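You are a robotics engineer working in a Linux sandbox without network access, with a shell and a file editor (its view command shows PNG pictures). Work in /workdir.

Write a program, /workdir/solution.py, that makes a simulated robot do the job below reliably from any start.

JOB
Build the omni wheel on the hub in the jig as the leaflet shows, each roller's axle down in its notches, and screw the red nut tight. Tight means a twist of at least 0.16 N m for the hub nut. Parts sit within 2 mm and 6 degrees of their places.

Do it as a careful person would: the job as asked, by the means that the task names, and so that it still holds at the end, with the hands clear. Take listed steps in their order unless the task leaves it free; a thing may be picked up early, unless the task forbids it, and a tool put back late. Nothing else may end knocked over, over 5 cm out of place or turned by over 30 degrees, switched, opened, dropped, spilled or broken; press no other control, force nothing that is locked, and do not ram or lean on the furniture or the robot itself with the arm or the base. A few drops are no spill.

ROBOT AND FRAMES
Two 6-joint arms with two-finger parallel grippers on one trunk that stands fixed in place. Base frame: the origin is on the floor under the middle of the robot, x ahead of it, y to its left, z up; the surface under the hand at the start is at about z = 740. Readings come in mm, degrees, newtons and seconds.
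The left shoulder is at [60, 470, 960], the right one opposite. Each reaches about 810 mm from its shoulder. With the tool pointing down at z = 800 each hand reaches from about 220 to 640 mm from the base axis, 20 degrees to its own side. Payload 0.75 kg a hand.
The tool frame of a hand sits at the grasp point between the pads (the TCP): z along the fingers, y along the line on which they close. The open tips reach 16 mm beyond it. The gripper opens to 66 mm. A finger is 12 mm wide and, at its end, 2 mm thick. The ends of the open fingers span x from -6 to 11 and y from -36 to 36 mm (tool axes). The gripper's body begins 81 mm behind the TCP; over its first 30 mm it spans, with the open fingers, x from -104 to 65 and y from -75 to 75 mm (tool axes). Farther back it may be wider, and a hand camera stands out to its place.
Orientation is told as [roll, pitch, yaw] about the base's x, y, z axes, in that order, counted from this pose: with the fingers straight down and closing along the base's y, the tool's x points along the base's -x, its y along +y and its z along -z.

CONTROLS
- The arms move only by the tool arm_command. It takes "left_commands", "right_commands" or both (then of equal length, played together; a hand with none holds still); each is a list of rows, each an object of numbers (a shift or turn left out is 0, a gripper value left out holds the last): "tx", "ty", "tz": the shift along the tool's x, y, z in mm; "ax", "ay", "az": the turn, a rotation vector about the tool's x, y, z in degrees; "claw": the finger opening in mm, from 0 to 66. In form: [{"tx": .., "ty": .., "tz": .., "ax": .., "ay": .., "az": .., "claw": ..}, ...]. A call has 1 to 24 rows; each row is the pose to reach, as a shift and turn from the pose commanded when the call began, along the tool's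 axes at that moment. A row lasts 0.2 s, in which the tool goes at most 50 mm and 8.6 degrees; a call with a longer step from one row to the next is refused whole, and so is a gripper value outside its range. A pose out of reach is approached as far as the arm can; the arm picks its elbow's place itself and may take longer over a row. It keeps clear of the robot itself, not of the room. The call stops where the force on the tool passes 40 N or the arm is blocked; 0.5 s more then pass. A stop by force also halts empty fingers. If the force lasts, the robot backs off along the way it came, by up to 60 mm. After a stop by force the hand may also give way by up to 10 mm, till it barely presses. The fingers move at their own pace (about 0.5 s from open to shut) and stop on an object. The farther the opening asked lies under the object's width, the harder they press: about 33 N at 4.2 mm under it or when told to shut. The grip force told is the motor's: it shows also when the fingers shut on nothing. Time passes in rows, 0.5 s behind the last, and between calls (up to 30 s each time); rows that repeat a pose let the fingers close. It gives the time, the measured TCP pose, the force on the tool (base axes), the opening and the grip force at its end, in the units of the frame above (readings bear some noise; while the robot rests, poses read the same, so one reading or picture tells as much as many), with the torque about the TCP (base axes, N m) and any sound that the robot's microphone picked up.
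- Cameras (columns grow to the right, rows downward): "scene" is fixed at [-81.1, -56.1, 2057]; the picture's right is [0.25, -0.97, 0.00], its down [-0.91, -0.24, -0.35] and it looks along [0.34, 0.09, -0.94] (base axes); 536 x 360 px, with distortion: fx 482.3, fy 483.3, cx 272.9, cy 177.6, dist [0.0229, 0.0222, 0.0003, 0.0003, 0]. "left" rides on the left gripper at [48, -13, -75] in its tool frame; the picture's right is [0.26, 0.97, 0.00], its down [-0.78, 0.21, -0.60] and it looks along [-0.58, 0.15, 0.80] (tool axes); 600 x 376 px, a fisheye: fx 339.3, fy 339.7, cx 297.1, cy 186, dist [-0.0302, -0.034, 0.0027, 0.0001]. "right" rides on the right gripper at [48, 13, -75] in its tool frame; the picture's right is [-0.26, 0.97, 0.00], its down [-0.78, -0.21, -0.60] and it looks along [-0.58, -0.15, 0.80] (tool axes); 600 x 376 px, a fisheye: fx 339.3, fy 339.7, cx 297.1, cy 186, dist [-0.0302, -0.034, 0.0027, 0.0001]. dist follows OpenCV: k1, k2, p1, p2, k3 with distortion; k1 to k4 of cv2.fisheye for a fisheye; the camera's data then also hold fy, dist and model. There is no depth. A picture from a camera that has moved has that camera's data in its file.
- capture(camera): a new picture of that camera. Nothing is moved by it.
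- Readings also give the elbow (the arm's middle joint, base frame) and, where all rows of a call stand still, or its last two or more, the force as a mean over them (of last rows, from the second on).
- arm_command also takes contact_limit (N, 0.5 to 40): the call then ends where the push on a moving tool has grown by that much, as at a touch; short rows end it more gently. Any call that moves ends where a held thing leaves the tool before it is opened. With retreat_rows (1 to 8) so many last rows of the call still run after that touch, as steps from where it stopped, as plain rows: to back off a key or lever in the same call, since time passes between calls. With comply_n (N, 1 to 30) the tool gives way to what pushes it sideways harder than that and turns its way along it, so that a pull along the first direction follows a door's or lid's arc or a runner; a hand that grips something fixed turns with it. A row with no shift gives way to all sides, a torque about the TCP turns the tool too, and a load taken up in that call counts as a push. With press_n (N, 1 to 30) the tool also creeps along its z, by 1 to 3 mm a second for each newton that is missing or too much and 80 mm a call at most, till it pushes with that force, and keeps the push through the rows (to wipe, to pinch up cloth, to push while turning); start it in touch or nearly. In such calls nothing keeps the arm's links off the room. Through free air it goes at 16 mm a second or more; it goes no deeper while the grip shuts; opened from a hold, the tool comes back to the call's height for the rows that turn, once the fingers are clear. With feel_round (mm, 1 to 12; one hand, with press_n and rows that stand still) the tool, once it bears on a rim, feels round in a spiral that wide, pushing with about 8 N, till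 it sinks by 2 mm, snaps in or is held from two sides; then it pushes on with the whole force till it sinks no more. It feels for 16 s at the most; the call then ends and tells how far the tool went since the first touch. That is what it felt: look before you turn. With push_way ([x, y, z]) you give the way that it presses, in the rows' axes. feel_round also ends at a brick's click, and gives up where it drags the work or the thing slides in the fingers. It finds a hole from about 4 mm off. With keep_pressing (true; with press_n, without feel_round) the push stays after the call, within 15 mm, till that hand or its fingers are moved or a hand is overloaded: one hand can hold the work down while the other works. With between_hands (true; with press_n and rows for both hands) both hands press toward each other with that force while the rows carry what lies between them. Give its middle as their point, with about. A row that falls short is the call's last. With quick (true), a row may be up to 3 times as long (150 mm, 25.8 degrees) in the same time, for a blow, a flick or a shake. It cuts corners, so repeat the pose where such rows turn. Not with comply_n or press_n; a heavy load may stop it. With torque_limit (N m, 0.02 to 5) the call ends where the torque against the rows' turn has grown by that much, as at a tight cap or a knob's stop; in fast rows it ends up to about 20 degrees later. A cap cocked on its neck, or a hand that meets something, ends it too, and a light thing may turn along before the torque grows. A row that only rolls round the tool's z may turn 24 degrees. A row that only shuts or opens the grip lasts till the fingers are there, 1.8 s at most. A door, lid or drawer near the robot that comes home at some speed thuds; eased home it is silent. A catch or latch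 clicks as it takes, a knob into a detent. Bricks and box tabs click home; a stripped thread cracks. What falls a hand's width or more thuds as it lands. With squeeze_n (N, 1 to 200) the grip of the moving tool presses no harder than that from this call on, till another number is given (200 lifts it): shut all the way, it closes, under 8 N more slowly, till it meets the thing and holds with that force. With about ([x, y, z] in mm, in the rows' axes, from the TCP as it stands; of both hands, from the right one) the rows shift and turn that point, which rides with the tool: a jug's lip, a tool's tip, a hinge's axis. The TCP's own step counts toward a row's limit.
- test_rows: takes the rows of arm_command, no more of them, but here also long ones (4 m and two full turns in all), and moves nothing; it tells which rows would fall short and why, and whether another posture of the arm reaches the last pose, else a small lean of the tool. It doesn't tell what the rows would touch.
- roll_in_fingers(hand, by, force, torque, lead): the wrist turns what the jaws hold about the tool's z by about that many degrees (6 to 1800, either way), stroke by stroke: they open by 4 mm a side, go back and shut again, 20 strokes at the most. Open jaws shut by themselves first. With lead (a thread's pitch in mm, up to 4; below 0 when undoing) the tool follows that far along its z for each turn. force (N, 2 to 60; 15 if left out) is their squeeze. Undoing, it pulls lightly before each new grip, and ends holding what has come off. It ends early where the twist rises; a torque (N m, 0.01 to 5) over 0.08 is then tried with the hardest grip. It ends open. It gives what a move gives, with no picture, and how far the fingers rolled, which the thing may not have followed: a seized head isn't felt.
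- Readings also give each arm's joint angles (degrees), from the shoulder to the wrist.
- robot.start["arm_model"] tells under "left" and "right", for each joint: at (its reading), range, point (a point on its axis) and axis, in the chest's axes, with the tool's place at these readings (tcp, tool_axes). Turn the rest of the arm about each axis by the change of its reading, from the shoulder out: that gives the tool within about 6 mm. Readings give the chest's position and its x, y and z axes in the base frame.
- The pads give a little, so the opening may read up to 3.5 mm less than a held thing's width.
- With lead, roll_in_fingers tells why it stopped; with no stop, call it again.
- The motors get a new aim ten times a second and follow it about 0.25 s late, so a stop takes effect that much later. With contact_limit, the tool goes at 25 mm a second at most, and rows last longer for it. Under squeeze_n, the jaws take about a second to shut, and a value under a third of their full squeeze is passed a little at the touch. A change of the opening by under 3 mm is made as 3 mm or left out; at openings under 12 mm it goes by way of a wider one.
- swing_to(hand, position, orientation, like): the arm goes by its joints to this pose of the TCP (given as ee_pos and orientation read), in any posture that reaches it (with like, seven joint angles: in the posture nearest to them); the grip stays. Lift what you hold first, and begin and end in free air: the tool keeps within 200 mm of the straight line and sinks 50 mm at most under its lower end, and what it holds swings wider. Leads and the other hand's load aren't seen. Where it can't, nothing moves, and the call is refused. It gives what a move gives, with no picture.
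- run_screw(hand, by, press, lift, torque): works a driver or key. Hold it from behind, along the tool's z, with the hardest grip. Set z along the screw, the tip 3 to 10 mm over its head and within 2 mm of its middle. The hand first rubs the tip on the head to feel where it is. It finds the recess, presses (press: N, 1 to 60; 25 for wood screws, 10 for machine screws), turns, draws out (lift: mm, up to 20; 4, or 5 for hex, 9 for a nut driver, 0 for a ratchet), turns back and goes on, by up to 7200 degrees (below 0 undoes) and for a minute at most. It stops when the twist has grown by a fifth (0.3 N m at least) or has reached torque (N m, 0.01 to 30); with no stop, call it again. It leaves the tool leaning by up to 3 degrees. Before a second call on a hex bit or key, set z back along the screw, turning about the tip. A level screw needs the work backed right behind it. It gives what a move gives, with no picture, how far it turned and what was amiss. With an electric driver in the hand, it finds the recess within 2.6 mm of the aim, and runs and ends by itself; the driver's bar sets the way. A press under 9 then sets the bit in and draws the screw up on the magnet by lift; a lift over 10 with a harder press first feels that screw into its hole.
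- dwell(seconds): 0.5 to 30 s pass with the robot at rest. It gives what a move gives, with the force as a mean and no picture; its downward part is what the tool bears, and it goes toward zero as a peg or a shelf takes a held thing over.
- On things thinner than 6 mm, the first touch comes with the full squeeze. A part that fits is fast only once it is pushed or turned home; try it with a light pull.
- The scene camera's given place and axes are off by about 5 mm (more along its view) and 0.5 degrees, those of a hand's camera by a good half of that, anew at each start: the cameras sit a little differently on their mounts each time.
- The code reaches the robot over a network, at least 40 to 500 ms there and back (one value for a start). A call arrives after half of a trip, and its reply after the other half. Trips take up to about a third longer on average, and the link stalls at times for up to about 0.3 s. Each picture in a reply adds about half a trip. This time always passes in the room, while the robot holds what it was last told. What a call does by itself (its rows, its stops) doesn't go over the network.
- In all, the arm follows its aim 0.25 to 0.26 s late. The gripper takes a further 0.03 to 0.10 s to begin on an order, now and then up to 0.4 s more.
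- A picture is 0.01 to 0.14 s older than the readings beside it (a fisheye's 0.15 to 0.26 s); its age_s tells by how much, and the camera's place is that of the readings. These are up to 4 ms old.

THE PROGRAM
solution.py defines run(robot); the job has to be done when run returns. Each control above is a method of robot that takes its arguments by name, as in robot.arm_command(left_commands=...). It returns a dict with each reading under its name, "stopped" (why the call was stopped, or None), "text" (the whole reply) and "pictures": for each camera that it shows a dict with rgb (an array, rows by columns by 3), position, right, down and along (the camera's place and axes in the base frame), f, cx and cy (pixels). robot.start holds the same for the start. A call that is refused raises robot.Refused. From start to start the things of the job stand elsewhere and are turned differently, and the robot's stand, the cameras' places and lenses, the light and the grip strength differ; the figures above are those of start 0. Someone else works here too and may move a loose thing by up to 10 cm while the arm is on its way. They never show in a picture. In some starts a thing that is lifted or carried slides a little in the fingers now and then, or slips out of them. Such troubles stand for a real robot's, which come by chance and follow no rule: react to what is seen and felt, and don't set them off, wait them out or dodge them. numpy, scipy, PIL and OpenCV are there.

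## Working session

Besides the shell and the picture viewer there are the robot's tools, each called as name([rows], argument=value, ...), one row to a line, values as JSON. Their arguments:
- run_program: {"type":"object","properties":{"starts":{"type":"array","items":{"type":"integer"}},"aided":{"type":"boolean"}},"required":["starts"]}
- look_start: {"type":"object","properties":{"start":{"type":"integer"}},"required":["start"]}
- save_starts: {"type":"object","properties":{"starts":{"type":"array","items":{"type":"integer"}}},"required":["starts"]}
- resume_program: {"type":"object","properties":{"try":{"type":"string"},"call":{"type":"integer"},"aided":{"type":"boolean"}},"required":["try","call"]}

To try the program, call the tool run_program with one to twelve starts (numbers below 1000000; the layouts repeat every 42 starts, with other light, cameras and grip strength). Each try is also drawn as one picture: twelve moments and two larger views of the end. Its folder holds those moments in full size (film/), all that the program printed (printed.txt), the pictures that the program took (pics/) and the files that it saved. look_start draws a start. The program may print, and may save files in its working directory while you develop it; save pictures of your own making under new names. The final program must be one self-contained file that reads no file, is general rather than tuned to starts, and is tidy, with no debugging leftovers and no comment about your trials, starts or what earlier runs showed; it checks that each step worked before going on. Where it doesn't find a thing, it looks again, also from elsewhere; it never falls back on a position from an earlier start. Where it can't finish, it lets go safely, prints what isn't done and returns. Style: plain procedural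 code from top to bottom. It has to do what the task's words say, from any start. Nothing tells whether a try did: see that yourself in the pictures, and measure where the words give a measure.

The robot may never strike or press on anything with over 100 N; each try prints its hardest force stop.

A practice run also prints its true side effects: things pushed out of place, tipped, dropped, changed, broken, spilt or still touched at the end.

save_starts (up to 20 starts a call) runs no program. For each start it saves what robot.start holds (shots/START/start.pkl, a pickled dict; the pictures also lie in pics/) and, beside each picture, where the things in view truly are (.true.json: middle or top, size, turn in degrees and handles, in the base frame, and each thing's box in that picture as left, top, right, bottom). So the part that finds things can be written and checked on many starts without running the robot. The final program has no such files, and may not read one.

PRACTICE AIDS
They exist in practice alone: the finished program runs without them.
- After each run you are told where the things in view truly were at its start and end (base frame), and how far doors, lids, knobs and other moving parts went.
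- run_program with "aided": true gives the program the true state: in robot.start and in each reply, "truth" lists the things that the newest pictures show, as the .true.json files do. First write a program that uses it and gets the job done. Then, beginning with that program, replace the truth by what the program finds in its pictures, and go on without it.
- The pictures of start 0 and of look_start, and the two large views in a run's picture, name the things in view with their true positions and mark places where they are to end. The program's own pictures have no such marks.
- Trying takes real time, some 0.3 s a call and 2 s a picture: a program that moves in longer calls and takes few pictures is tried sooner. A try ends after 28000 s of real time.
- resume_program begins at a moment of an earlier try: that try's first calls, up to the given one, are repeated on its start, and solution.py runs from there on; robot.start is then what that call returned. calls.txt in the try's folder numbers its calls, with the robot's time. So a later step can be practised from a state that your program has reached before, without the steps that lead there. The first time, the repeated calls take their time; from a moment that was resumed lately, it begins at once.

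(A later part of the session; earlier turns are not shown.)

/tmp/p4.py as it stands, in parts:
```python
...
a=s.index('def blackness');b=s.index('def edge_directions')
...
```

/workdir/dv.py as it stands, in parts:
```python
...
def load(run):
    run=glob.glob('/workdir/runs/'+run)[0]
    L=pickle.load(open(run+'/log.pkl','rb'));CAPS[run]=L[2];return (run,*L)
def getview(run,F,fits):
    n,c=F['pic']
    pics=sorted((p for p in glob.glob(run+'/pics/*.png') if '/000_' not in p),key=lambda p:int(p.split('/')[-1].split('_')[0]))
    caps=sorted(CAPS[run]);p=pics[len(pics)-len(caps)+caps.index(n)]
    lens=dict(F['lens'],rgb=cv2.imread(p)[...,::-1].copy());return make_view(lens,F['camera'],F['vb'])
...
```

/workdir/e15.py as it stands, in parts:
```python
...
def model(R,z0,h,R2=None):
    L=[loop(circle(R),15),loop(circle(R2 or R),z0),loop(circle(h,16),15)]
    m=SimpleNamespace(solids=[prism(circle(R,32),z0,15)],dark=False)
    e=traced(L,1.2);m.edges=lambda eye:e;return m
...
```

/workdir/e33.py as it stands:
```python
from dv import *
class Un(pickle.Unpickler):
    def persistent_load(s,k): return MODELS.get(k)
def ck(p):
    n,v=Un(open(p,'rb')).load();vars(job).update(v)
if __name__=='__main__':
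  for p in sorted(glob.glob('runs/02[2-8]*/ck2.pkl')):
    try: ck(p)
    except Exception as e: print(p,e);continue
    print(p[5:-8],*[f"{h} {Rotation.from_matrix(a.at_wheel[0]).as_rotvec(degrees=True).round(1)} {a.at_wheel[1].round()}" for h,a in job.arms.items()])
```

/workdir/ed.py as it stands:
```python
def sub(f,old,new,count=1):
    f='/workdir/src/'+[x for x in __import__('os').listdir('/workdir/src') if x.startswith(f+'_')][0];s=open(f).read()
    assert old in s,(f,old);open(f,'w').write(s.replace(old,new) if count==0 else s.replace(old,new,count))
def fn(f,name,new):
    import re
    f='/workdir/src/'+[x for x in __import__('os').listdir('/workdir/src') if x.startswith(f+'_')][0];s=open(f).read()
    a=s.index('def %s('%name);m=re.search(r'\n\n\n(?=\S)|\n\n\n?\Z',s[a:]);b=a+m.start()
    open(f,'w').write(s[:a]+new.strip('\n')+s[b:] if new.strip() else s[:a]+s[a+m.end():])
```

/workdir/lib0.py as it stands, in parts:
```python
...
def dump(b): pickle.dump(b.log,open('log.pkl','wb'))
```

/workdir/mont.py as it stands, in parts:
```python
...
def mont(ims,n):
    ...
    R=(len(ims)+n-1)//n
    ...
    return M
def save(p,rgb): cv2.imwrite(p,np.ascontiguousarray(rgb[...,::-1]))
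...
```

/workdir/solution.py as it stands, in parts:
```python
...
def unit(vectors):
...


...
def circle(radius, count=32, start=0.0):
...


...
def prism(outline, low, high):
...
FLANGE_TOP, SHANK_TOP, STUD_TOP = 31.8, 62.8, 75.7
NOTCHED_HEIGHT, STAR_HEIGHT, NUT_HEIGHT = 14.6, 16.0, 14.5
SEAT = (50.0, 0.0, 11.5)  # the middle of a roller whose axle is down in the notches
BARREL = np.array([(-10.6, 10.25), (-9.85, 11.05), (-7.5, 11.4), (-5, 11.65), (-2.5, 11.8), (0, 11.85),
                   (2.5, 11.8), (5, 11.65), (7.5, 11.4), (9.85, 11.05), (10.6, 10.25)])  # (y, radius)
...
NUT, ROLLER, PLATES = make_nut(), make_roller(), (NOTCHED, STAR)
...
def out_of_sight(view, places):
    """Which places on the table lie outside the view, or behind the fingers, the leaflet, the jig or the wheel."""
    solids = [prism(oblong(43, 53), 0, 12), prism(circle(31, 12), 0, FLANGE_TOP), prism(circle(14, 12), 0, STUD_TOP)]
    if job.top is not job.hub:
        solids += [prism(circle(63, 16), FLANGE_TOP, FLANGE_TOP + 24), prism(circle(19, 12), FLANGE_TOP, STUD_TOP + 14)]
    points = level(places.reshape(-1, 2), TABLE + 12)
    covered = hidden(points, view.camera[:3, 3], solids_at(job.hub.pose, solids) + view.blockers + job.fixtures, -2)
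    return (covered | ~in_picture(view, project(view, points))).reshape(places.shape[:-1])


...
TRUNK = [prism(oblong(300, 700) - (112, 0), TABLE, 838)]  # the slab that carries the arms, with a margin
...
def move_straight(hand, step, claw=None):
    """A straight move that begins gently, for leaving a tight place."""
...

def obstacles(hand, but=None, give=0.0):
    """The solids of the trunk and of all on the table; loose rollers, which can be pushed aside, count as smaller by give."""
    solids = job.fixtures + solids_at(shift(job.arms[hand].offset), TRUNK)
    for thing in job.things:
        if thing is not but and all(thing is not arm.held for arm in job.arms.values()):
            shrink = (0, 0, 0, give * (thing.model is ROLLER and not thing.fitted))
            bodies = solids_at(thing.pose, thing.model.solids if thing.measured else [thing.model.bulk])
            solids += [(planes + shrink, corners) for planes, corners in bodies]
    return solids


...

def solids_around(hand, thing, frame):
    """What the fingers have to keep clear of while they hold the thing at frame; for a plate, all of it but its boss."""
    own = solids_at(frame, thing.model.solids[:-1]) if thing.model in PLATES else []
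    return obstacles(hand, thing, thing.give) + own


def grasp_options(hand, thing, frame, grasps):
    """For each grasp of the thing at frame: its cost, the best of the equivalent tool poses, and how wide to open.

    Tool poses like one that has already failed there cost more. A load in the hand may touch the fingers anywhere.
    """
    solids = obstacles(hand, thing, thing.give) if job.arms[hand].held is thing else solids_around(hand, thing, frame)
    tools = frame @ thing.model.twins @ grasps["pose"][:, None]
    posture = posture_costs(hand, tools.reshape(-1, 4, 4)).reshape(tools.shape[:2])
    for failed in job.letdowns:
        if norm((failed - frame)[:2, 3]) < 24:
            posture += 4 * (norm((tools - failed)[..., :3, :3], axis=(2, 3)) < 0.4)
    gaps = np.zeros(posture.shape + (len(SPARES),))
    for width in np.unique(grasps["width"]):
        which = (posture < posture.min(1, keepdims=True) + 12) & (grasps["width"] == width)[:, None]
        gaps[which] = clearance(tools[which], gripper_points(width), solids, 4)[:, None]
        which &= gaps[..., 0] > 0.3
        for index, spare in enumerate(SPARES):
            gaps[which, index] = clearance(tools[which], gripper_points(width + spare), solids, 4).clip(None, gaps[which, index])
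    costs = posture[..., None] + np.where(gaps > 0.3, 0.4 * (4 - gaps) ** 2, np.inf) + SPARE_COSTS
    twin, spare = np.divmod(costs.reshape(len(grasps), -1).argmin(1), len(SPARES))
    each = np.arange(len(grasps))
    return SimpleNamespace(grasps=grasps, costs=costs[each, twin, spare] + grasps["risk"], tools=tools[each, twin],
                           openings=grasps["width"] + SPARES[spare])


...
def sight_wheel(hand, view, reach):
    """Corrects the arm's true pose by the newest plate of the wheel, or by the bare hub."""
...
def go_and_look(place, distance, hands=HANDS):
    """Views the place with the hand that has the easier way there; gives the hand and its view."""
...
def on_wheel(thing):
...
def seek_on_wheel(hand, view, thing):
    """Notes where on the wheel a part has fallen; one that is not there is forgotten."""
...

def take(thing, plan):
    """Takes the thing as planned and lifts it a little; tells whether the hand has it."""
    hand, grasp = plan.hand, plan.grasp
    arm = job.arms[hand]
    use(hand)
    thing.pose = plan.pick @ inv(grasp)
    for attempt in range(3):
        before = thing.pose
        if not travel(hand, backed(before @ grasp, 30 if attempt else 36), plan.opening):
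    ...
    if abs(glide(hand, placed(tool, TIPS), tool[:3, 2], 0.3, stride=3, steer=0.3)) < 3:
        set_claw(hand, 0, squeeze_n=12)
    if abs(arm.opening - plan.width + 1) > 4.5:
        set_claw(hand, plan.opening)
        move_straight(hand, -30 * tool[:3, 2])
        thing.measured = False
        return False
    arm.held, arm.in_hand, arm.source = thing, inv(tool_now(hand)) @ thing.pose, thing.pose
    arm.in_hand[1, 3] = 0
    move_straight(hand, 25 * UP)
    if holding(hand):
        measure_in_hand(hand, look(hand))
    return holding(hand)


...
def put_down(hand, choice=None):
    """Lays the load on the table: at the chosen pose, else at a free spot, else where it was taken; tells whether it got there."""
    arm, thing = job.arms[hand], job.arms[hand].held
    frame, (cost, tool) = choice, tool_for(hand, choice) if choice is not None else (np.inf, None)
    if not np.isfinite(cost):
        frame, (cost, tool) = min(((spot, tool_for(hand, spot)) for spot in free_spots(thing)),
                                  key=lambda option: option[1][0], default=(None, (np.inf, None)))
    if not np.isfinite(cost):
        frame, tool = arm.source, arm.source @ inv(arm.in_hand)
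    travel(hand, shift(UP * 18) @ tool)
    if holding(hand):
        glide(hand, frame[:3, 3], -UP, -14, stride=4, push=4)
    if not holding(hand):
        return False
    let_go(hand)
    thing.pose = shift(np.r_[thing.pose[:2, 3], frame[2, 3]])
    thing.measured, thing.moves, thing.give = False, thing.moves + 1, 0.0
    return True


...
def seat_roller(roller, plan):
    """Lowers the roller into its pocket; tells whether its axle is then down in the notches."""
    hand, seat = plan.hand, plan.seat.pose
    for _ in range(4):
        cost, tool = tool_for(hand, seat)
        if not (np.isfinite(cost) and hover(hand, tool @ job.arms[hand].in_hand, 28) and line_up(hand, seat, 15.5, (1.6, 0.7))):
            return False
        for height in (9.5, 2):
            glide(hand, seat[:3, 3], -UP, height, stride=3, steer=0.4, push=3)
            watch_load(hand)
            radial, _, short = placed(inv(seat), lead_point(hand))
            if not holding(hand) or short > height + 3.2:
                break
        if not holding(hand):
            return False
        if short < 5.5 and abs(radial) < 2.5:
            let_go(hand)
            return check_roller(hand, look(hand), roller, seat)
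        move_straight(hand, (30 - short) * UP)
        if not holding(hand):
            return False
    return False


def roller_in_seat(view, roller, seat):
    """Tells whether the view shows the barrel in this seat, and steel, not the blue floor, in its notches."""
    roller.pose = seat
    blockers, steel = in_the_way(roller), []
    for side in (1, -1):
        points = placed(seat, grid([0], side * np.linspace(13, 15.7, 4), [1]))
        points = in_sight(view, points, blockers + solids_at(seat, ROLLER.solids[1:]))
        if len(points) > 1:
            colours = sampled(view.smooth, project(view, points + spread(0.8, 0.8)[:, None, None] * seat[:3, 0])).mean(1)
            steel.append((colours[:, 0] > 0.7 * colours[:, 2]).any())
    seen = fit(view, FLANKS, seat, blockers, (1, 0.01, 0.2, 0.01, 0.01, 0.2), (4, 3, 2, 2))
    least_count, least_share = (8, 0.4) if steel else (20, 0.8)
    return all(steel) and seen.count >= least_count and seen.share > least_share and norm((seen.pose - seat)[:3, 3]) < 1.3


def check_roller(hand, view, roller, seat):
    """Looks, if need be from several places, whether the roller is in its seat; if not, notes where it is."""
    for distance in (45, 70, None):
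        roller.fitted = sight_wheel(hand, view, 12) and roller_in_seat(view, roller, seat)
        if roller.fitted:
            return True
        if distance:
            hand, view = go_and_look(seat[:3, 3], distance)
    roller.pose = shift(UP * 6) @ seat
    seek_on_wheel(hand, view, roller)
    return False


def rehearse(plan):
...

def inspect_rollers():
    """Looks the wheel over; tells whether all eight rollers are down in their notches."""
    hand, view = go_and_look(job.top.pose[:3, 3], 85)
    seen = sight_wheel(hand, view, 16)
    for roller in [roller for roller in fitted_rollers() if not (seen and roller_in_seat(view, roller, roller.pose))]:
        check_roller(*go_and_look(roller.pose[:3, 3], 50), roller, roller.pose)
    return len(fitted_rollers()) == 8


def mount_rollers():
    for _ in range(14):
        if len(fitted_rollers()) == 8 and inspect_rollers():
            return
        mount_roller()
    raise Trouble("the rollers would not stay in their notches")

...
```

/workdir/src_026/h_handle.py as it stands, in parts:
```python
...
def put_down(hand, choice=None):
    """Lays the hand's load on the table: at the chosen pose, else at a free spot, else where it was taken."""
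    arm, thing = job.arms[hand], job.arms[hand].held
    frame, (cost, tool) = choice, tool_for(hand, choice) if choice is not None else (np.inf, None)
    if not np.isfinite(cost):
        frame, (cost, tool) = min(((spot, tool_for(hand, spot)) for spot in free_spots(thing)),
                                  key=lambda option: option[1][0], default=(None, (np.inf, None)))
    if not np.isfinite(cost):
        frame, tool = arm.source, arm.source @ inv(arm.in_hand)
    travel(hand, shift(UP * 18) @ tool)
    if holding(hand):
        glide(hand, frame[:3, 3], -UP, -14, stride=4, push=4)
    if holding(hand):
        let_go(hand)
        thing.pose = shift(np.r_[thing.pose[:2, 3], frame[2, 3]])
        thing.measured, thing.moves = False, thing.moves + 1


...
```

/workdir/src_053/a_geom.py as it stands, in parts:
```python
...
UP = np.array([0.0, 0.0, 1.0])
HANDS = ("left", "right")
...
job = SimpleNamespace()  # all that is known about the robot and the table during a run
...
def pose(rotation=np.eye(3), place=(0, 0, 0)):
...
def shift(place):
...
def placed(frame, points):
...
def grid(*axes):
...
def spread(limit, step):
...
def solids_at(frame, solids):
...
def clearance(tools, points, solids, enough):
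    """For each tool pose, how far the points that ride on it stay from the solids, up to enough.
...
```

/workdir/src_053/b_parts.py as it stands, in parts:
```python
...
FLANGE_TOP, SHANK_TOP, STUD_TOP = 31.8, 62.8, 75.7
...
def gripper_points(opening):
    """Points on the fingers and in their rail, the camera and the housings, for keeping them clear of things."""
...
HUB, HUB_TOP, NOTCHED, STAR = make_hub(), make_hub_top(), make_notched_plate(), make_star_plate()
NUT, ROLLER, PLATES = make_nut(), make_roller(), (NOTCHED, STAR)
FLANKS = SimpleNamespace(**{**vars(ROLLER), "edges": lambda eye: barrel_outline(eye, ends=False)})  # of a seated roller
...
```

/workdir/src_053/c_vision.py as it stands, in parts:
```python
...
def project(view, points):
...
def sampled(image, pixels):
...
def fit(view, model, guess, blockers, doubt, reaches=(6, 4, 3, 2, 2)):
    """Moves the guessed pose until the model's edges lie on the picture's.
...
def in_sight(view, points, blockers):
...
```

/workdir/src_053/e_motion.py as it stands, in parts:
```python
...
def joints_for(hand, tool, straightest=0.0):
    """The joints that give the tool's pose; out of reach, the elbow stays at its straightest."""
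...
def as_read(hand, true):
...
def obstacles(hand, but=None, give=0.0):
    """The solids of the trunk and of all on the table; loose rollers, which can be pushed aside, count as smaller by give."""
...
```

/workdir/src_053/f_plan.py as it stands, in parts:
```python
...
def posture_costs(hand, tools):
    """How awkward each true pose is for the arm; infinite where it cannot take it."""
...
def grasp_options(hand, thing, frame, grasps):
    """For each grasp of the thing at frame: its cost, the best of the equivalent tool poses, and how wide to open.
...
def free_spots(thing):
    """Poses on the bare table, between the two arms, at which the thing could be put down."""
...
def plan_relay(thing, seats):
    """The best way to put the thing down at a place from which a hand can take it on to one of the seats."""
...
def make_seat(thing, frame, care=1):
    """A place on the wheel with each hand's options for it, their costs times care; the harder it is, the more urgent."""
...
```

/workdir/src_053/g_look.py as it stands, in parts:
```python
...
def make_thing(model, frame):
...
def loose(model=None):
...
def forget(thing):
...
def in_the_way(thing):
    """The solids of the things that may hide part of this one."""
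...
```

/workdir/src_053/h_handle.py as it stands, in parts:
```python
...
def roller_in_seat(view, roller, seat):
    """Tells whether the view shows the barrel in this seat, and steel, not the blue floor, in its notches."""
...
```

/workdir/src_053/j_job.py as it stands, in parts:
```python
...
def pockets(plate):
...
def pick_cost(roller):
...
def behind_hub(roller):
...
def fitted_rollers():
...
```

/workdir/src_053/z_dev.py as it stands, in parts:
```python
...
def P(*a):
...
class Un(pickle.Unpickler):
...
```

View /workdir/v/a.png

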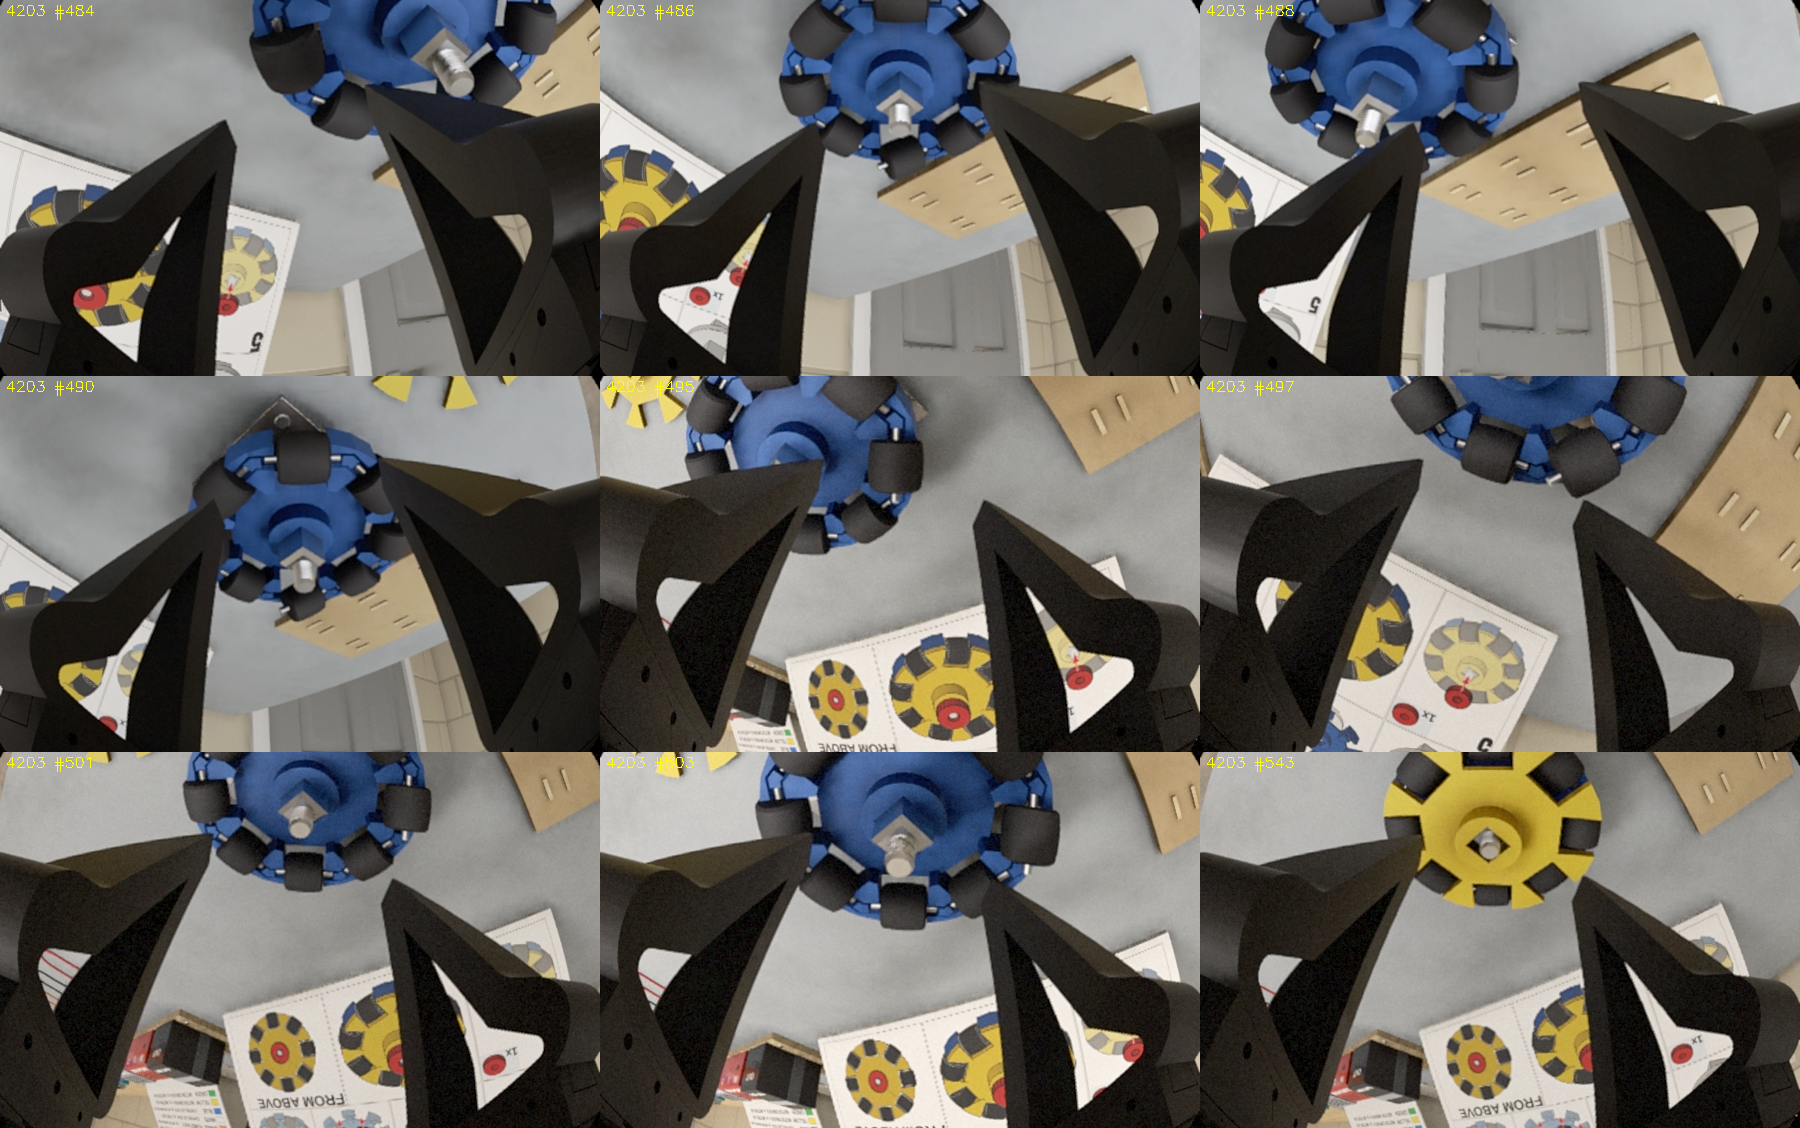

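```bash
cd /workdir && cat > e83.py <<'E'
from e33 import *
import json
def views(run,k):
    ck('runs/%s/ck%d.pkl'%(run,k));run,fits,_,_=load(run)
    for F in fits:
        if F['model']=='notched plate' and F['share']>0.55 and norm((F['pose']-job.top.pose)[:3,3])<22:
            v=getview(run,F,fits);ch=job.top.pose@inv(F['pose'])
            v.camera,v.blockers=ch@v.camera,solids_at(ch,v.blockers);yield F['pic'][0],v
def numbers(view,roller):
    seat=roller.pose;blockers,steel=in_the_way(roller),[]
    for side in (1, -1):
        points = placed(seat, grid([0], side * np.linspace(13, 15.7, 4), [1]))
        points = in_sight(view, points, blockers + solids_at(seat, ROLLER.solids[1:]))
        if len(points) > 1:
            colours = sampled(view.smooth, project(view, points + spread(0.8, 0.8)[:, None, None] * seat[:3, 0])).mean(1)
            steel.append(round(float((colours[:, 0]/colours[:, 2]).max()),2))
        else: steel.append(None)
    seen = fit(view, FLANKS, seat, blockers, (1, 0.01, 0.2, 0.01, 0.01, 0.2), (4, 3, 2, 2))
    return steel,seen.count,round(seen.share,2),norm((seen.pose-seat)[:3,3]).round(1),roller_in_seat(view,roller,seat)
if __name__=='__main__':
  for n,v in views('054_start4203',10):
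    if n in (385,486,488,490,495,497,501,503):
        r=min(fitted_rollers(),key=lambda r:norm(r.pose[:2,3]-(538,56)));print(n,numbers(v,r))
  ck('runs/054_start4213/ck1.pkl')
  for t in job.things: print(t.model.name,t.pose[:3,3])
  p=sorted(glob.glob('runs/054_start4213/pics/*_scene.png'))[2];print(p)
  im=cv2.imread(p)[...,::-1];import e82
  save('v/a.png',mont([cv2.resize(im,(1200,806),interpolation=cv2.INTER_CUBIC),cv2.resize(e82.pic('054_start4213',25),(1200,806))],2))
E
python3 e83.py; sed -n '/^def fit(/,/^def search_any/p' src/c_vision.py; sed -n '/^def search_any/,/^def confirm/p' src/c_vision.py
```

```text
385 ([1.02, None], 14, 0.44, np.float64(0.5), np.True_)
486 ([0.91, 0.2], 0, 0.0, np.float64(0.5), False)
488 ([None, None], 0, 0.0, np.float64(0.0), False)
490 ([0.81, 0.23], 4, 0.19, np.float64(0.2), False)
495 ([1.02, None], 14, 0.44, np.float64(0.3), np.True_)
497 ([1.04, 0.12], 6, 0.19, np.float64(1.4), False)
501 ([1.02, None], 7, 0.23, np.float64(1.0), False)
503 ([1.03, None], 10, 0.33, np.float64(1.4), False)
hub [531.32  67.8  740.06]
notched plate [ 428. -212.  740.]
star plate [ 596. -198.  740.]
nut [408. 352. 740.]
nut [ 582. -356.  740.]
roller [574. -24. 752.]
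roller [490. 346. 752.]
roller [622. 162. 752.]
roller [636.  40. 752.]
roller [418.  -4. 752.]
roller [342. 290. 752.]
roller [564. 212. 761.]
roller [436. 114. 752.]
roller [706. 400. 752.]
roller [ 670. -342.  752.]
roller [ 754. -340.  752.]
runs/054_start4213/pics/029_scene.png
def fit(view, model, guess, blockers, doubt, reaches=(6, 4, 3, 2, 2)):
    """Moves the guessed pose until the model's edges lie on the picture's.

    doubt tells how far the guess may be off, along and about its own axes. The result holds the
    pose, the number of edge points that agree with the picture and their share of those in view.
    """
    def moved(values):
        return guess @ pose(Rotation.from_rotvec(values[3:], degrees=True).as_matrix(), values[:3])

    values, pull = np.zeros(6), np.diag(1 / np.square(np.array(doubt, float)))
    for reach in reaches:
        points, pixels, normals = visible_edges(view, model, moved(values), blockers)
        if model.lift and guess[2, 3] < TABLE + FLANGE_TOP:  # the underside of a roller merges with its shadow
            lit = points @ moved(values)[2, :3] > -8.5
            points, pixels, normals = points[lit], pixels[lit], normals[lit]
        if len(points) < 10:
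            return SimpleNamespace(pose=guess, count=0, share=0.0)
        offsets, found = nearest_edges(view, pixels, normals, reach, model.dark)
        slopes = np.stack([((project(view, placed(moved(values + 0.01 * axis), points)) - pixels) * normals).sum(1) / 0.01
                           for axis in np.eye(6)], 1)
        change = np.zeros(6)
        for scale in np.geomspace(reach / 2, reach / 5, 6):
            weights = found / (1 + ((slopes @ change - offsets) / scale) ** 2)
            change = np.linalg.solve(slopes.T * weights @ slopes + pull, slopes.T @ (weights * offsets) - pull @ values)
        values = values + change
    agree = found & (abs(slopes @ change - offsets) < 0.8)
    return SimpleNamespace(pose=moved(values), count=int(agree.sum()), share=float(agree.mean()))


def edge_directions(image, dark, blur):
    """A complex picture of the edges' directions; doubled angles unless the dark side counts."""
    tone = cv2.GaussianBlur(np.sqrt(image + 8), (0, 0), 0.8)
    slope = (cv2.Sobel(tone, cv2.CV_32F, 1, 0) + 1j * cv2.Sobel(tone, cv2.CV_32F, 0, 1)) / 8
    if dark:
        field = slope.sum(2) / (abs(slope.sum(2)) + 0.8)
    else:
        field = (slope ** 2).sum(2) / ((abs(slope) ** 2).sum(2) + 0.03)
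    return cv2.GaussianBlur(np.dstack([field.real, field.imag]).astype(np.float32), (0, 0), blur)


def search(view, model, guesses, shifts, blockers, doubt, tries=4, blur=2.0):
    """Slides each guessed pose over the shifts, fits the most promising ones and gives the best."""
    field = edge_directions(view.rgb, model.dark, blur)
    ranked = []
    for guess in guesses:
        points, _, normals = visible_edges(view, model, guess, blockers)
        if len(points) < 10:
            continue
        some = slice(None, None, 1 + len(points) // 200)
        way = (normals[some] @ (1, 1j)) ** (1 if model.dark else 2)
        met = sampled(field, project(view, placed(guess, points[some]) + shifts[:, None]))
        scores = (met[..., 0] * way.real + met[..., 1] * way.imag).mean(1)
        for _ in range(2):
            best = shifts[scores.argmax()]
            ranked.append((scores.max(), shift(best) @ guess))
            scores[norm((shifts - best)[:, :2], axis=1) < 6] = -1
    ranked.sort(key=lambda entry: -entry[0])
    fits = [fit(view, model, frame, blockers, doubt, (3 * blur, 6, 4, 3, 2, 2)) for _, frame in ranked[:tries]]
    return max(fits, key=lambda result: result.share * result.count ** 0.3,
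               default=SimpleNamespace(pose=guesses[0], count=0, share=0.0))


def blackness(view, frame, blockers):
    """The share of a roller's outline along which the picture is black inside and lighter outside."""
    _, pixels, normals = visible_edges(view, ROLLER, frame, blockers)
    inside, outside = sampled(view.smooth, np.array([pixels - 7 * normals, pixels + 7 * normals]))
    outside = outside.mean(1)
    return (inside.max(1) < np.minimum(0.45 * np.percentile(outside, 75), 0.8 * outside)).mean()


def in_sight(view, points, blockers):
    eye = view.camera[:3, 3]
    covered = hidden(points, eye, view.blockers, -1.5) | hidden(points, eye, blockers, 0)
    return points[in_picture(view, project(view, points)) & ~covered]


def axle_contrast(view, frame, blockers):
    """How clearly, from 0 to 1, the picture shows the ends of the axle of a roller at frame."""
    points = in_sight(view, placed(frame, grid([0], (-15, -13.5, 13.5, 15), [0])), blockers + solids_at(frame, ROLLER.solids[1:]))
    if not len(points):
        return 0.5
    across = unit(np.cross(frame[:3, 1], view.camera[:3, 3] - frame[:3, 3]))
    light = sampled(view.smooth, project(view, points[:, None] + spread(3, 0.25)[:, None] * across)).mean(2)
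    ridge = abs(light[:, 3:-3] - (light[:, :-6] + light[:, 6:]) / 2).max(1)
    return np.mean(np.minimum(ridge / (0.12 * light.max(1) + 5), 1))


def shows_paint(view, model, frame, blockers):
    """Tells whether a plate or the nut at frame has its own colour in the picture."""
    points = in_sight(view, placed(frame, model.face), blockers)
    if not len(points):
        return False
    strong, weak = np.median(sampled(view.smooth, project(view, points[None]))[0], 0)[model.paint]
    return strong > 1.6 * weak


def bleached(view):
    """The view with all that has a colour made light, so that only black stands out."""
    colour = ((np.ptp(view.smooth, axis=2) / (view.smooth.max(2) + 15) - 0.22) / 0.1).clip(0, 1)[..., None]
    light = 0.6 * np.percentile(view.smooth.mean(2), 80)
    return make_view({**view.lens, "rgb": view.rgb + colour * (light - view.rgb).clip(0)}, view.camera, view.blockers)


def search_any_roller(view, guess, shifts, blockers):
def search_any_roller(view, guess, shifts, blockers):
    """Looks for a roller that may lean on something, stand on its end or be lighter than its ground."""
    turns = grid(spread(90, 15), [0], spread(90, 15))
    guesses = guess @ pose(Rotation.from_rotvec(turns[norm(turns, axis=1) < 92], degrees=True).as_matrix())
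    return search(view, WHOLE_ROLLER, guesses[abs(guesses[:, 2, 1]) < 0.88], shifts, blockers, WHOLE_ROLLER.doubt, tries=8)


def confirm_roller(view, first, guess, shifts, blockers):
```

View /workdir/v/a.png

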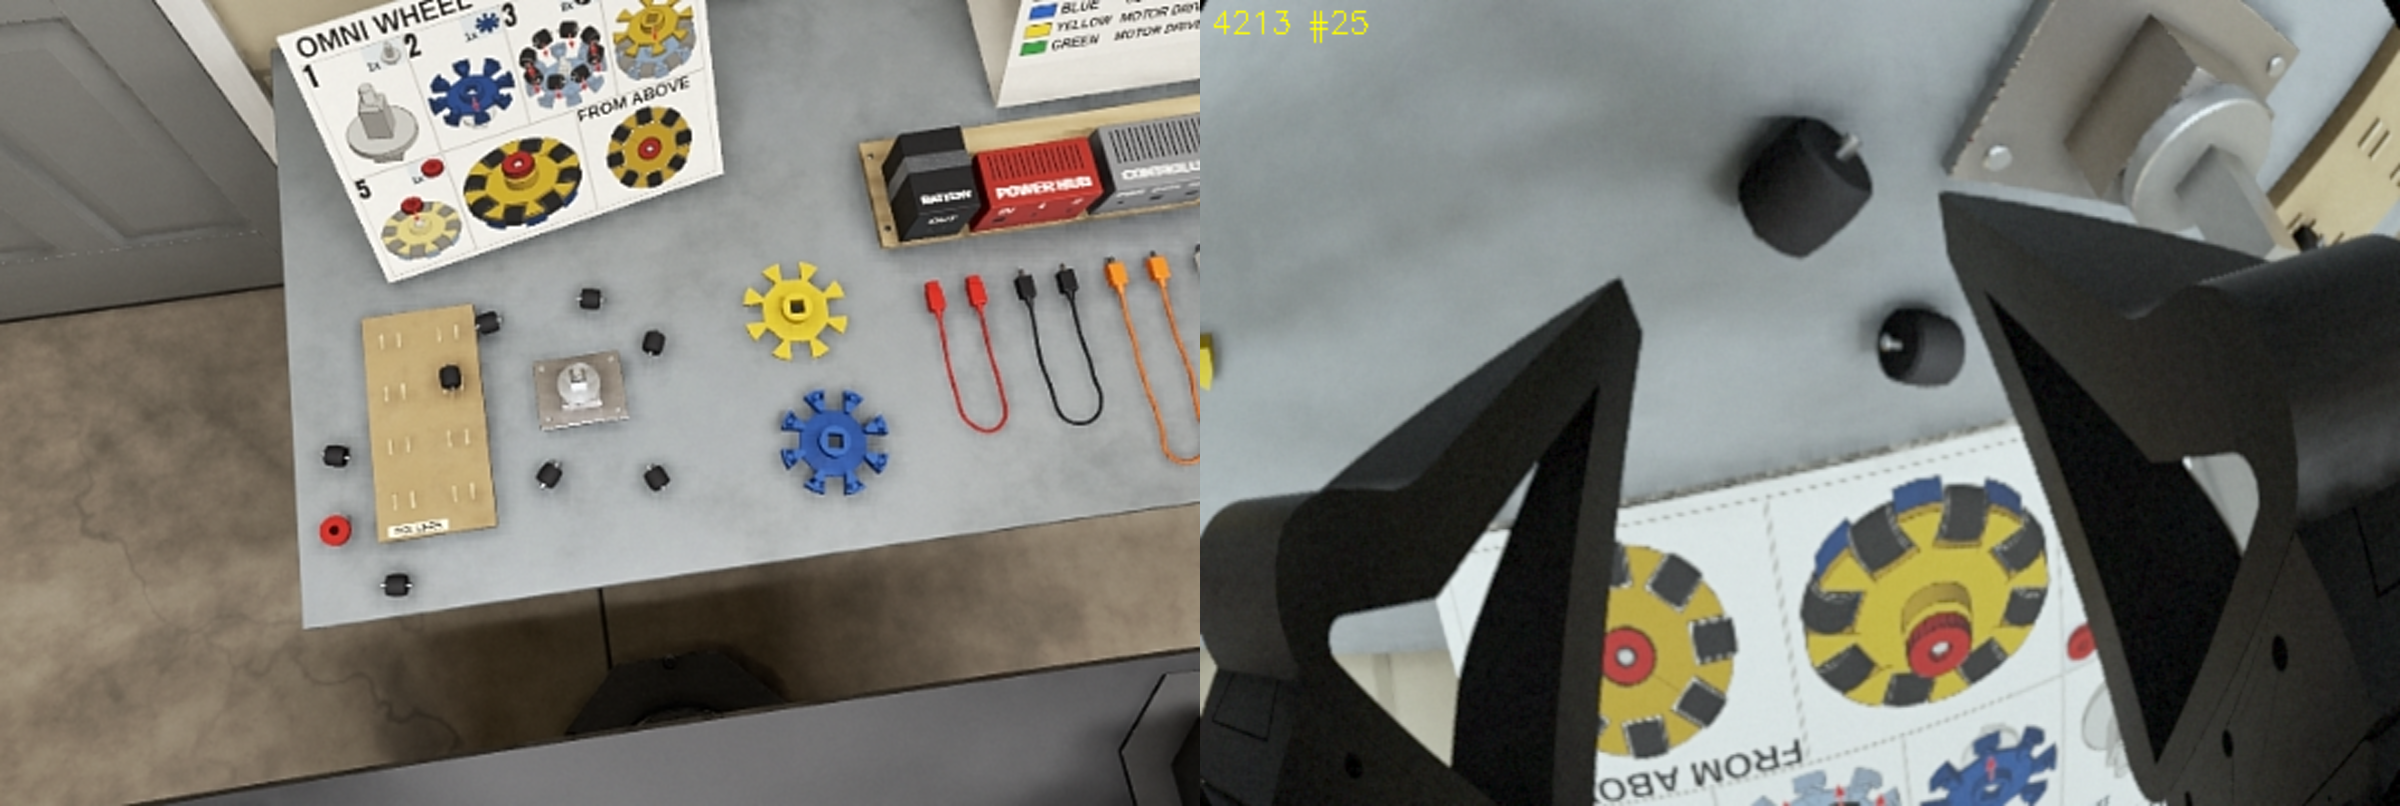

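```bash
cd /workdir && cat > e84.py <<'E'
from e33 import *
ck('runs/054_start4213/ck1.pkl');run,fits,_,_=load('054_start4213')
Fs=[F for F in fits if F['pic'][0]==25]
for F in Fs:
    r=min(loose(ROLLER),key=lambda r:norm((r.pose-F['pose'])[:3,3]));r.pose=shift(UP*(752-F['pose'][2,3]))@F['pose'];r.measured=True;print(r.pose[:3,3],r.pose[:3,1])
for h,a in job.arms.items(): print(h,Rotation.from_matrix(a.turn).as_rotvec(degrees=True),a.offset)
grasps=np.concatenate([ROLLER.grasps,*ROLLER.rough_grasps])
for give in (0,9):
  r.give=give
  for hand in HANDS:
    o=grasp_options(hand,r,r.pose,grasps);i=np.argsort(o.costs)[:4];print(give,hand,o.costs[i],i)
    th=job.things;job.things=[r];o=grasp_options(hand,r,r.pose,grasps);job.things=th;i=np.argsort(o.costs)[:4];print('   free',o.costs[i],i)
wheel = make_thing(NOTCHED, job.hub.pose @ shift(UP * FLANGE_TOP));wheel.measured = wheel.fitted = True
job.things.append(wheel);print('with wheel',pick_cost(r));seats=[make_seat(r,f) for f in pockets(wheel)];forget(wheel)
t=time.time();p=plan_relay(r,seats);print(p.cost,time.time()-t,len(free_spots(r)))
print([behind_hub(x) for x in loose(ROLLER)])
print(len(ROLLER.grasps),[len(g) for g in ROLLER.rough_grasps])
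E
python3 e84.py; for r in runs/04[0-9]_start1021 runs/0[34]*_start13 runs/0[34]*_start97; do echo $r; grep -A0 "take roller\[6[34]" $r/log.txt 2>/dev/null| head -3 | cut -c1-140; done
```

```text
[570.67 -22.23 752.  ] [-0.91  0.41  0.01]
[633.89  41.86 752.  ] [-0.25 -0.97  0.  ]
left [-3.68  0.98  1.83] [-10.2  -10.83  -0.8 ]
right [-1.08 -2.25  3.11] [-12.29  -5.71   1.21]
0 left [inf inf inf inf] [0 1 2 3]
   free [8.17 8.27 8.31 8.38] [200 186 199 187]
0 right [inf inf inf inf] [0 1 2 3]
   free [inf inf inf inf] [0 1 2 3]
9 left [inf inf inf inf] [0 1 2 3]
   free [8.17 8.27 8.31 8.38] [200 186 199 187]
9 right [inf inf inf inf] [0 1 2 3]
   free [inf inf inf inf] [0 1 2 3]
with wheel inf
inf 2.5834009647369385 20
[np.True_, np.False_, np.False_, np.True_, np.False_, np.False_, np.False_, np.False_, np.False_, np.False_, np.False_]
21 [128, 4, 30, 18, 12]
runs/047_start1021
  27    60  take roller[634.  51. 752.] plan(left 11.1 w24 None)
runs/0[34]*_start13
runs/037_start97
```

```bash
cd /workdir && cat >> e84.py <<'E'
hand='left';r.give=0
tools=(r.pose@ROLLER.twins@grasps['pose'][:,None]);P=posture_costs(hand,tools.reshape(-1,4,4)).reshape(tools.shape[:2])
gi,ti=np.nonzero(np.isfinite(P));print(len(gi),np.sort(P[gi,ti])[[0,10,100,-1]])
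res=[]
for w in np.unique(grasps['width']):
    m=grasps['width'][gi]==w;T=tools[gi[m],ti[m]]
    if not len(T): continue
    g=clearance(T,gripper_points(w+6),obstacles(hand,r),4);g2=clearance(T,gripper_points(w+6),job.fixtures,4)
    res+=list(zip(g,g2,P[gi[m],ti[m]],gi[m],ti[m],P[gi[m]].min(1)))
res.sort(key=lambda x:-x[0])
for x in res[:14]:
    T=tools[x[3],x[4]];print(np.round(x,1),joints_for(hand,as_read(hand,T)).round(),'lean',np.degrees(np.arccos(-T[2,2])).round())
E
python3 e84.py | tail -15
```

```text
628 [ 6.4   6.98  7.98 21.58]
[ -0.    4.   13.8 138.  143.   13.8] [ -35.   79.   31.   -6.   31. -169.] lean 41.0
[ -0.2   4.   12.6 139.  142.   12.6] [ -34.   79.   32.  -10.   31. -167.] lean 41.0
[ -0.3   4.   11.7 140.  141.   11.7] [ -34.   79.   32.  -13.   30. -165.] lean 42.0
[ -1.2   4.    7.6 199.   17.    6.8] [-40.  76.  40.  35.  25. 127.] lean 46.0
[ -1.2   4.    7.9 200.   19.    6.7] [-40.  76.  40.  33.  24. 130.] lean 46.0
[ -1.4   4.   15.5 137.   72.   15.5] [ -35.   79.   31.   -2.   32. -171.] lean 40.0
[ -1.9   4.    6.8 199.   16.    6.8] [-39.  78.  32.  23.  33. 139.] lean 41.0
[ -2.4   3.1  10.6 210.   15.    7. ] [-38.  74.  44.  29.  18. 122.] lean 47.0
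[ -2.5   4.    6.7 200.   18.    6.7] [-39.  78.  33.  22.  32. 141.] lean 41.0
[ -2.5   4.    7.3 198.   15.    7.3] [-40.  76.  39.  36.  27. 125.] lean 45.0
[-2.7 -2.7 11.1 16.  80.   9.6] [-30.  80.  33. -38.  30. -64.] lean 49.0
[-2.8 -2.8 12.6 50.  15.  12.6] [-31.  79.  33. -29.  31. 165.] lean 45.0
[ -2.8   4.    7.  212.   17.    7. ] [-35.  77.  33.  -1.  32. 155.] lean 39.0
[-2.8 -2.8  9.6 78.   9.   8.9] [-33.  79.  31. -20.  32. 116.] lean 43.0
```

```bash
cd /workdir && cat > e85.py <<'E'
from e83 import *
from multiprocessing import Pool
def one(path):
    out=[];run,fits,_,_=load(path[5:])
    for k in range(3,11):
        try: n,v=Un(open('%s/ck%d.pkl'%(run,k),'rb')).load()
        except Exception: break
        vars(job).update(v)
        end=n if k<10 else min([F['pic'][0] for F in fits if F['pic'][0]>n and F['model']=='hub top']+[n+60])
        newest=fitted_rollers()
        for F in fits:
            if n<=F['pic'][0]<=end and F['model']=='notched plate' and F['share']>0.55 and norm((F['pose']-job.top.pose)[:3,3])<22:
                v=getview(run,F,fits);ch=job.top.pose@inv(F['pose']);v.camera,v.blockers=ch@v.camera,solids_at(ch,v.blockers)
                for r in fitted_rollers():
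                    a=int(round(np.degrees(np.arctan2(*(r.pose-job.top.pose)[1::-1,3]))/45)%8)
                    out.append((path[-4:],k,F['pic'][0],a,*numbers(v,r)))
    return out
if __name__=='__main__':
    R=sum(Pool(8).map(one,sorted(glob.glob('runs/05[24]_*'))),[]);pickle.dump(R,open('e85.pkl','wb'))
E
nproc; time python3 e85.py; cat > e86.py <<'E'
import pickle,numpy as np
R=pickle.load(open('e85.pkl','rb'));print(len(R))
bad=lambda x:x[0]=='4203' and x[3]==1
G=[x for x in R if not bad(x)]
print('blue alarms');[print(x) for x in G if any(s is not None and s<=0.7 for s in x[4])]
for n in (0,1,2):
    S=[x for x in G if sum(s is not None for s in x[4])==n];A=[x for x in S if x[-1]]
    print(n,len(S),'accepted',len(A),'share pct',np.percentile([x[6] for x in A],[2,10,25,50]) if A else '')
[print(x) for x in R if bad(x)]
E
python3 e86.py | cut -c1-130 | tail -70
```

```text
2
1664
blue alarms
('4201', 10, 433, 2, [0.68, None], 14, 1.0, np.float64(0.1), False)
0 512 accepted 24 share pct [0.81  0.839 0.945 1.   ]
1 817 accepted 734 share pct [0.5  0.59 0.75 0.88]
2 325 accepted 325 share pct [0.5096 0.78   0.94   1.    ]
('4203', 8, 385, 1, [1.02, None], 14, 0.44, np.float64(0.5), np.True_)
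('4203', 9, 423, 1, [None, None], 0, 0.0, np.float64(0.0), False)
('4203', 10, 484, 1, [None, None], 0, 0.0, np.float64(0.0), False)
('4203', 10, 486, 1, [0.91, 0.2], 0, 0.0, np.float64(0.5), False)
('4203', 10, 488, 1, [None, None], 0, 0.0, np.float64(0.0), False)
('4203', 10, 490, 1, [0.81, 0.23], 4, 0.19, np.float64(0.2), False)
('4203', 10, 495, 1, [1.02, None], 14, 0.44, np.float64(0.3), np.True_)
('4203', 10, 497, 1, [1.04, 0.12], 6, 0.19, np.float64(1.4), False)
('4203', 10, 501, 1, [1.02, None], 7, 0.23, np.float64(1.0), False)
('4203', 10, 503, 1, [1.03, None], 10, 0.33, np.float64(1.4), False)
real	0m25.128s
user	0m48.351s
sys	0m0.585s
```

```bash
cd /workdir && cat > p91.py <<'E'
exec(open('ed.py').read())
fn('e','obstacles','''def obstacles(hand, but=None, give=0.0):
    """The solids of the trunk and of all on the table; things count as smaller by a third of give, loose rollers by all of it."""
    solids = job.fixtures + solids_at(shift(job.arms[hand].offset), TRUNK)
    for thing in job.things:
        if thing is not but and all(thing is not arm.held for arm in job.arms.values()):
            shrink = (0, 0, 0, give if thing.model is ROLLER and not thing.fitted else give / 3)
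            bodies = solids_at(thing.pose, thing.model.solids if thing.measured else [thing.model.bulk])
            solids += [(planes + shrink, corners) for planes, corners in bodies]
    return solids
''')
fn('f','solids_around','''def solids_around(hand, thing, frame):
    """What the fingers have to keep clear of while they hold the thing at frame; for a plate, all of it but its boss.

    Where a thing that is hard to get at lies, the margins give way.
    """
    own = solids_at(frame, thing.model.solids[:-1]) if thing.model in PLATES else []
    return obstacles(hand, thing, thing.give * (frame is thing.pose)) + own
''')
sub('f','obstacles(hand, thing, thing.give) if job.arms[hand].held is thing','obstacles(hand, thing) if job.arms[hand].held is thing')
sub('h','''    arm.in_hand[1, 3] = 0
    move_straight(hand, 25 * UP)
''','''    arm.in_hand[1, 3] = thing.give = 0
    lift_clear(hand, thing)
''')
sub('h','''def take(thing, plan):''','''def lift_clear(hand, thing):
    """Lifts the thing a little; one that lies under the wheel's rim is drawn out first."""
    outward = (thing.pose - job.hub.pose)[:3, 3] * (1, 1, 0)
    overlap = WHEEL_RADIUS + thing.model.radius + 3 - norm(outward)
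    if overlap > 0 and job.top is not job.hub and not on_wheel(thing):
        move_straight(hand, (overlap + 2) * unit(outward) + 6 * UP)
    move_straight(hand, 25 * UP)


def take(thing, plan):''')
sub('h','thing.measured, thing.moves, thing.give = False, thing.moves + 1, 0.0','thing.measured, thing.moves = False, thing.moves + 1')
sub('b','''NOTCHED_HEIGHT, STAR_HEIGHT, NUT_HEIGHT = 14.6, 16.0, 14.5
''','''NOTCHED_HEIGHT, STAR_HEIGHT, NUT_HEIGHT = 14.6, 16.0, 14.5
WHEEL_RADIUS = 63
''')
sub('d','prism(circle(63, 16), FLANGE_TOP, FLANGE_TOP + 24), prism(circle(19, 12), FLANGE_TOP, STUD_TOP + 14)]','prism(circle(WHEEL_RADIUS, 16), FLANGE_TOP, FLANGE_TOP + 24), prism(circle(19, 12), FLANGE_TOP, STUD_TOP + 14)]')
fn('h','roller_in_seat','''def roller_in_seat(view, roller, seat):
    """True if the view shows the barrel in this seat and steel in its notches, False if a notch's blue floor shows, else None."""
    roller.pose = seat
    blockers, greyness = in_the_way(roller), []
    for side in (1, -1):
        points = placed(seat, grid([0], side * np.linspace(13, 15.7, 4), [1]))
        points = in_sight(view, points, blockers + solids_at(seat, ROLLER.solids[1:]))
        if len(points) > 1:
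            colours = sampled(view.smooth, project(view, points + spread(0.8, 0.8)[:, None, None] * seat[:3, 0])).mean(1)
            greyness.append((colours[:, 0] / (colours[:, 2] + 0.1)).max())
    if min(greyness, default=1) < 0.7:
        return False if min(greyness) < 0.45 else None
    seen = fit(view, FLANKS, seat, blockers, (1, 0.01, 0.2, 0.01, 0.01, 0.2), (4, 3, 2, 2))
    least_count, least_share = ((20, 0.8), (8, 0.49), (8, 0.4))[len(greyness)]
    return True if seen.count >= least_count and seen.share > least_share and norm((seen.pose - seat)[:3, 3]) < 1.3 else None


def count_as_loose(roller):
    """Notes where a roller that is not down in its seat lies."""
    place = roller.pose[:3, 3]
    roller.pose = shift(UP * 6) @ roller.pose
    seek_on_wheel(*go_and_look(place, 70), roller)
''')
fn('h','check_roller','''def check_roller(hand, view, roller, seat):
    """Looks, if need be from several places, whether the roller is in its seat; if not, notes where it is."""
    roller.pose = seat
    for distance in (45, 70, None):
        verdict = roller_in_seat(view, roller, seat) if sight_wheel(hand, view, 12) else None
        if verdict is not None or not distance:
            break
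        hand, view = go_and_look(seat[:3, 3], distance)
    roller.fitted = bool(verdict)
    if not roller.fitted:
        count_as_loose(roller)
    return roller.fitted
''')
fn('j','inspect_rollers','''def inspect_rollers():
    """Looks the wheel over from both sides; tells whether all eight rollers are down in their notches."""
    views = []
    for hand in sorted(HANDS, key=lambda hand: job.arms[hand].parked):
        view = go_and_look(job.top.pose[:3, 3], 85, [hand])[1]
        if sight_wheel(hand, view, 16):
            views.append(view)
    for roller in fitted_rollers():
        verdicts = [roller_in_seat(view, roller, roller.pose) for view in views]
        if False in verdicts:
            count_as_loose(roller)
        elif True not in verdicts:
            check_roller(*go_and_look(roller.pose[:3, 3], 50), roller, roller.pose)
    return len(fitted_rollers()) == 8
''')
E
python3 p91.py && cat src/[a-y]_*.py > solution.py && python3 unused.py | head -3 | cut -c1-200; python3 e84.py | head -16
```

```text
long [] 1881
['job = SimpleNamespace()  # all that is known about the robot and the table during a run', "# The origin of the hub, a plate or the nut is the middle of its underside; a plate's x points", '# through
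[570.67 -22.23 752.  ] [-0.91  0.41  0.01]
[633.89  41.86 752.  ] [-0.25 -0.97  0.  ]
left [-3.68  0.98  1.83] [-10.2  -10.83  -0.8 ]
right [-1.08 -2.25  3.11] [-12.29  -5.71   1.21]
0 left [inf inf inf inf] [0 1 2 3]
   free [8.17 8.27 8.31 8.38] [200 186 199 187]
0 right [inf inf inf inf] [0 1 2 3]
   free [inf inf inf inf] [0 1 2 3]
9 left [11.08 11.44 13.34 13.79] [199 200 140 198]
   free [8.17 8.27 8.31 8.38] [200 186 199 187]
9 right [inf inf inf inf] [0 1 2 3]
   free [inf inf inf inf] [0 1 2 3]
with wheel inf
12.716315344543181 3.69915771484375 20
[np.True_, np.False_, np.False_, np.True_, np.False_, np.False_, np.False_, np.False_, np.False_, np.False_, np.False_]
21 [128, 4, 30, 18, 12]
```

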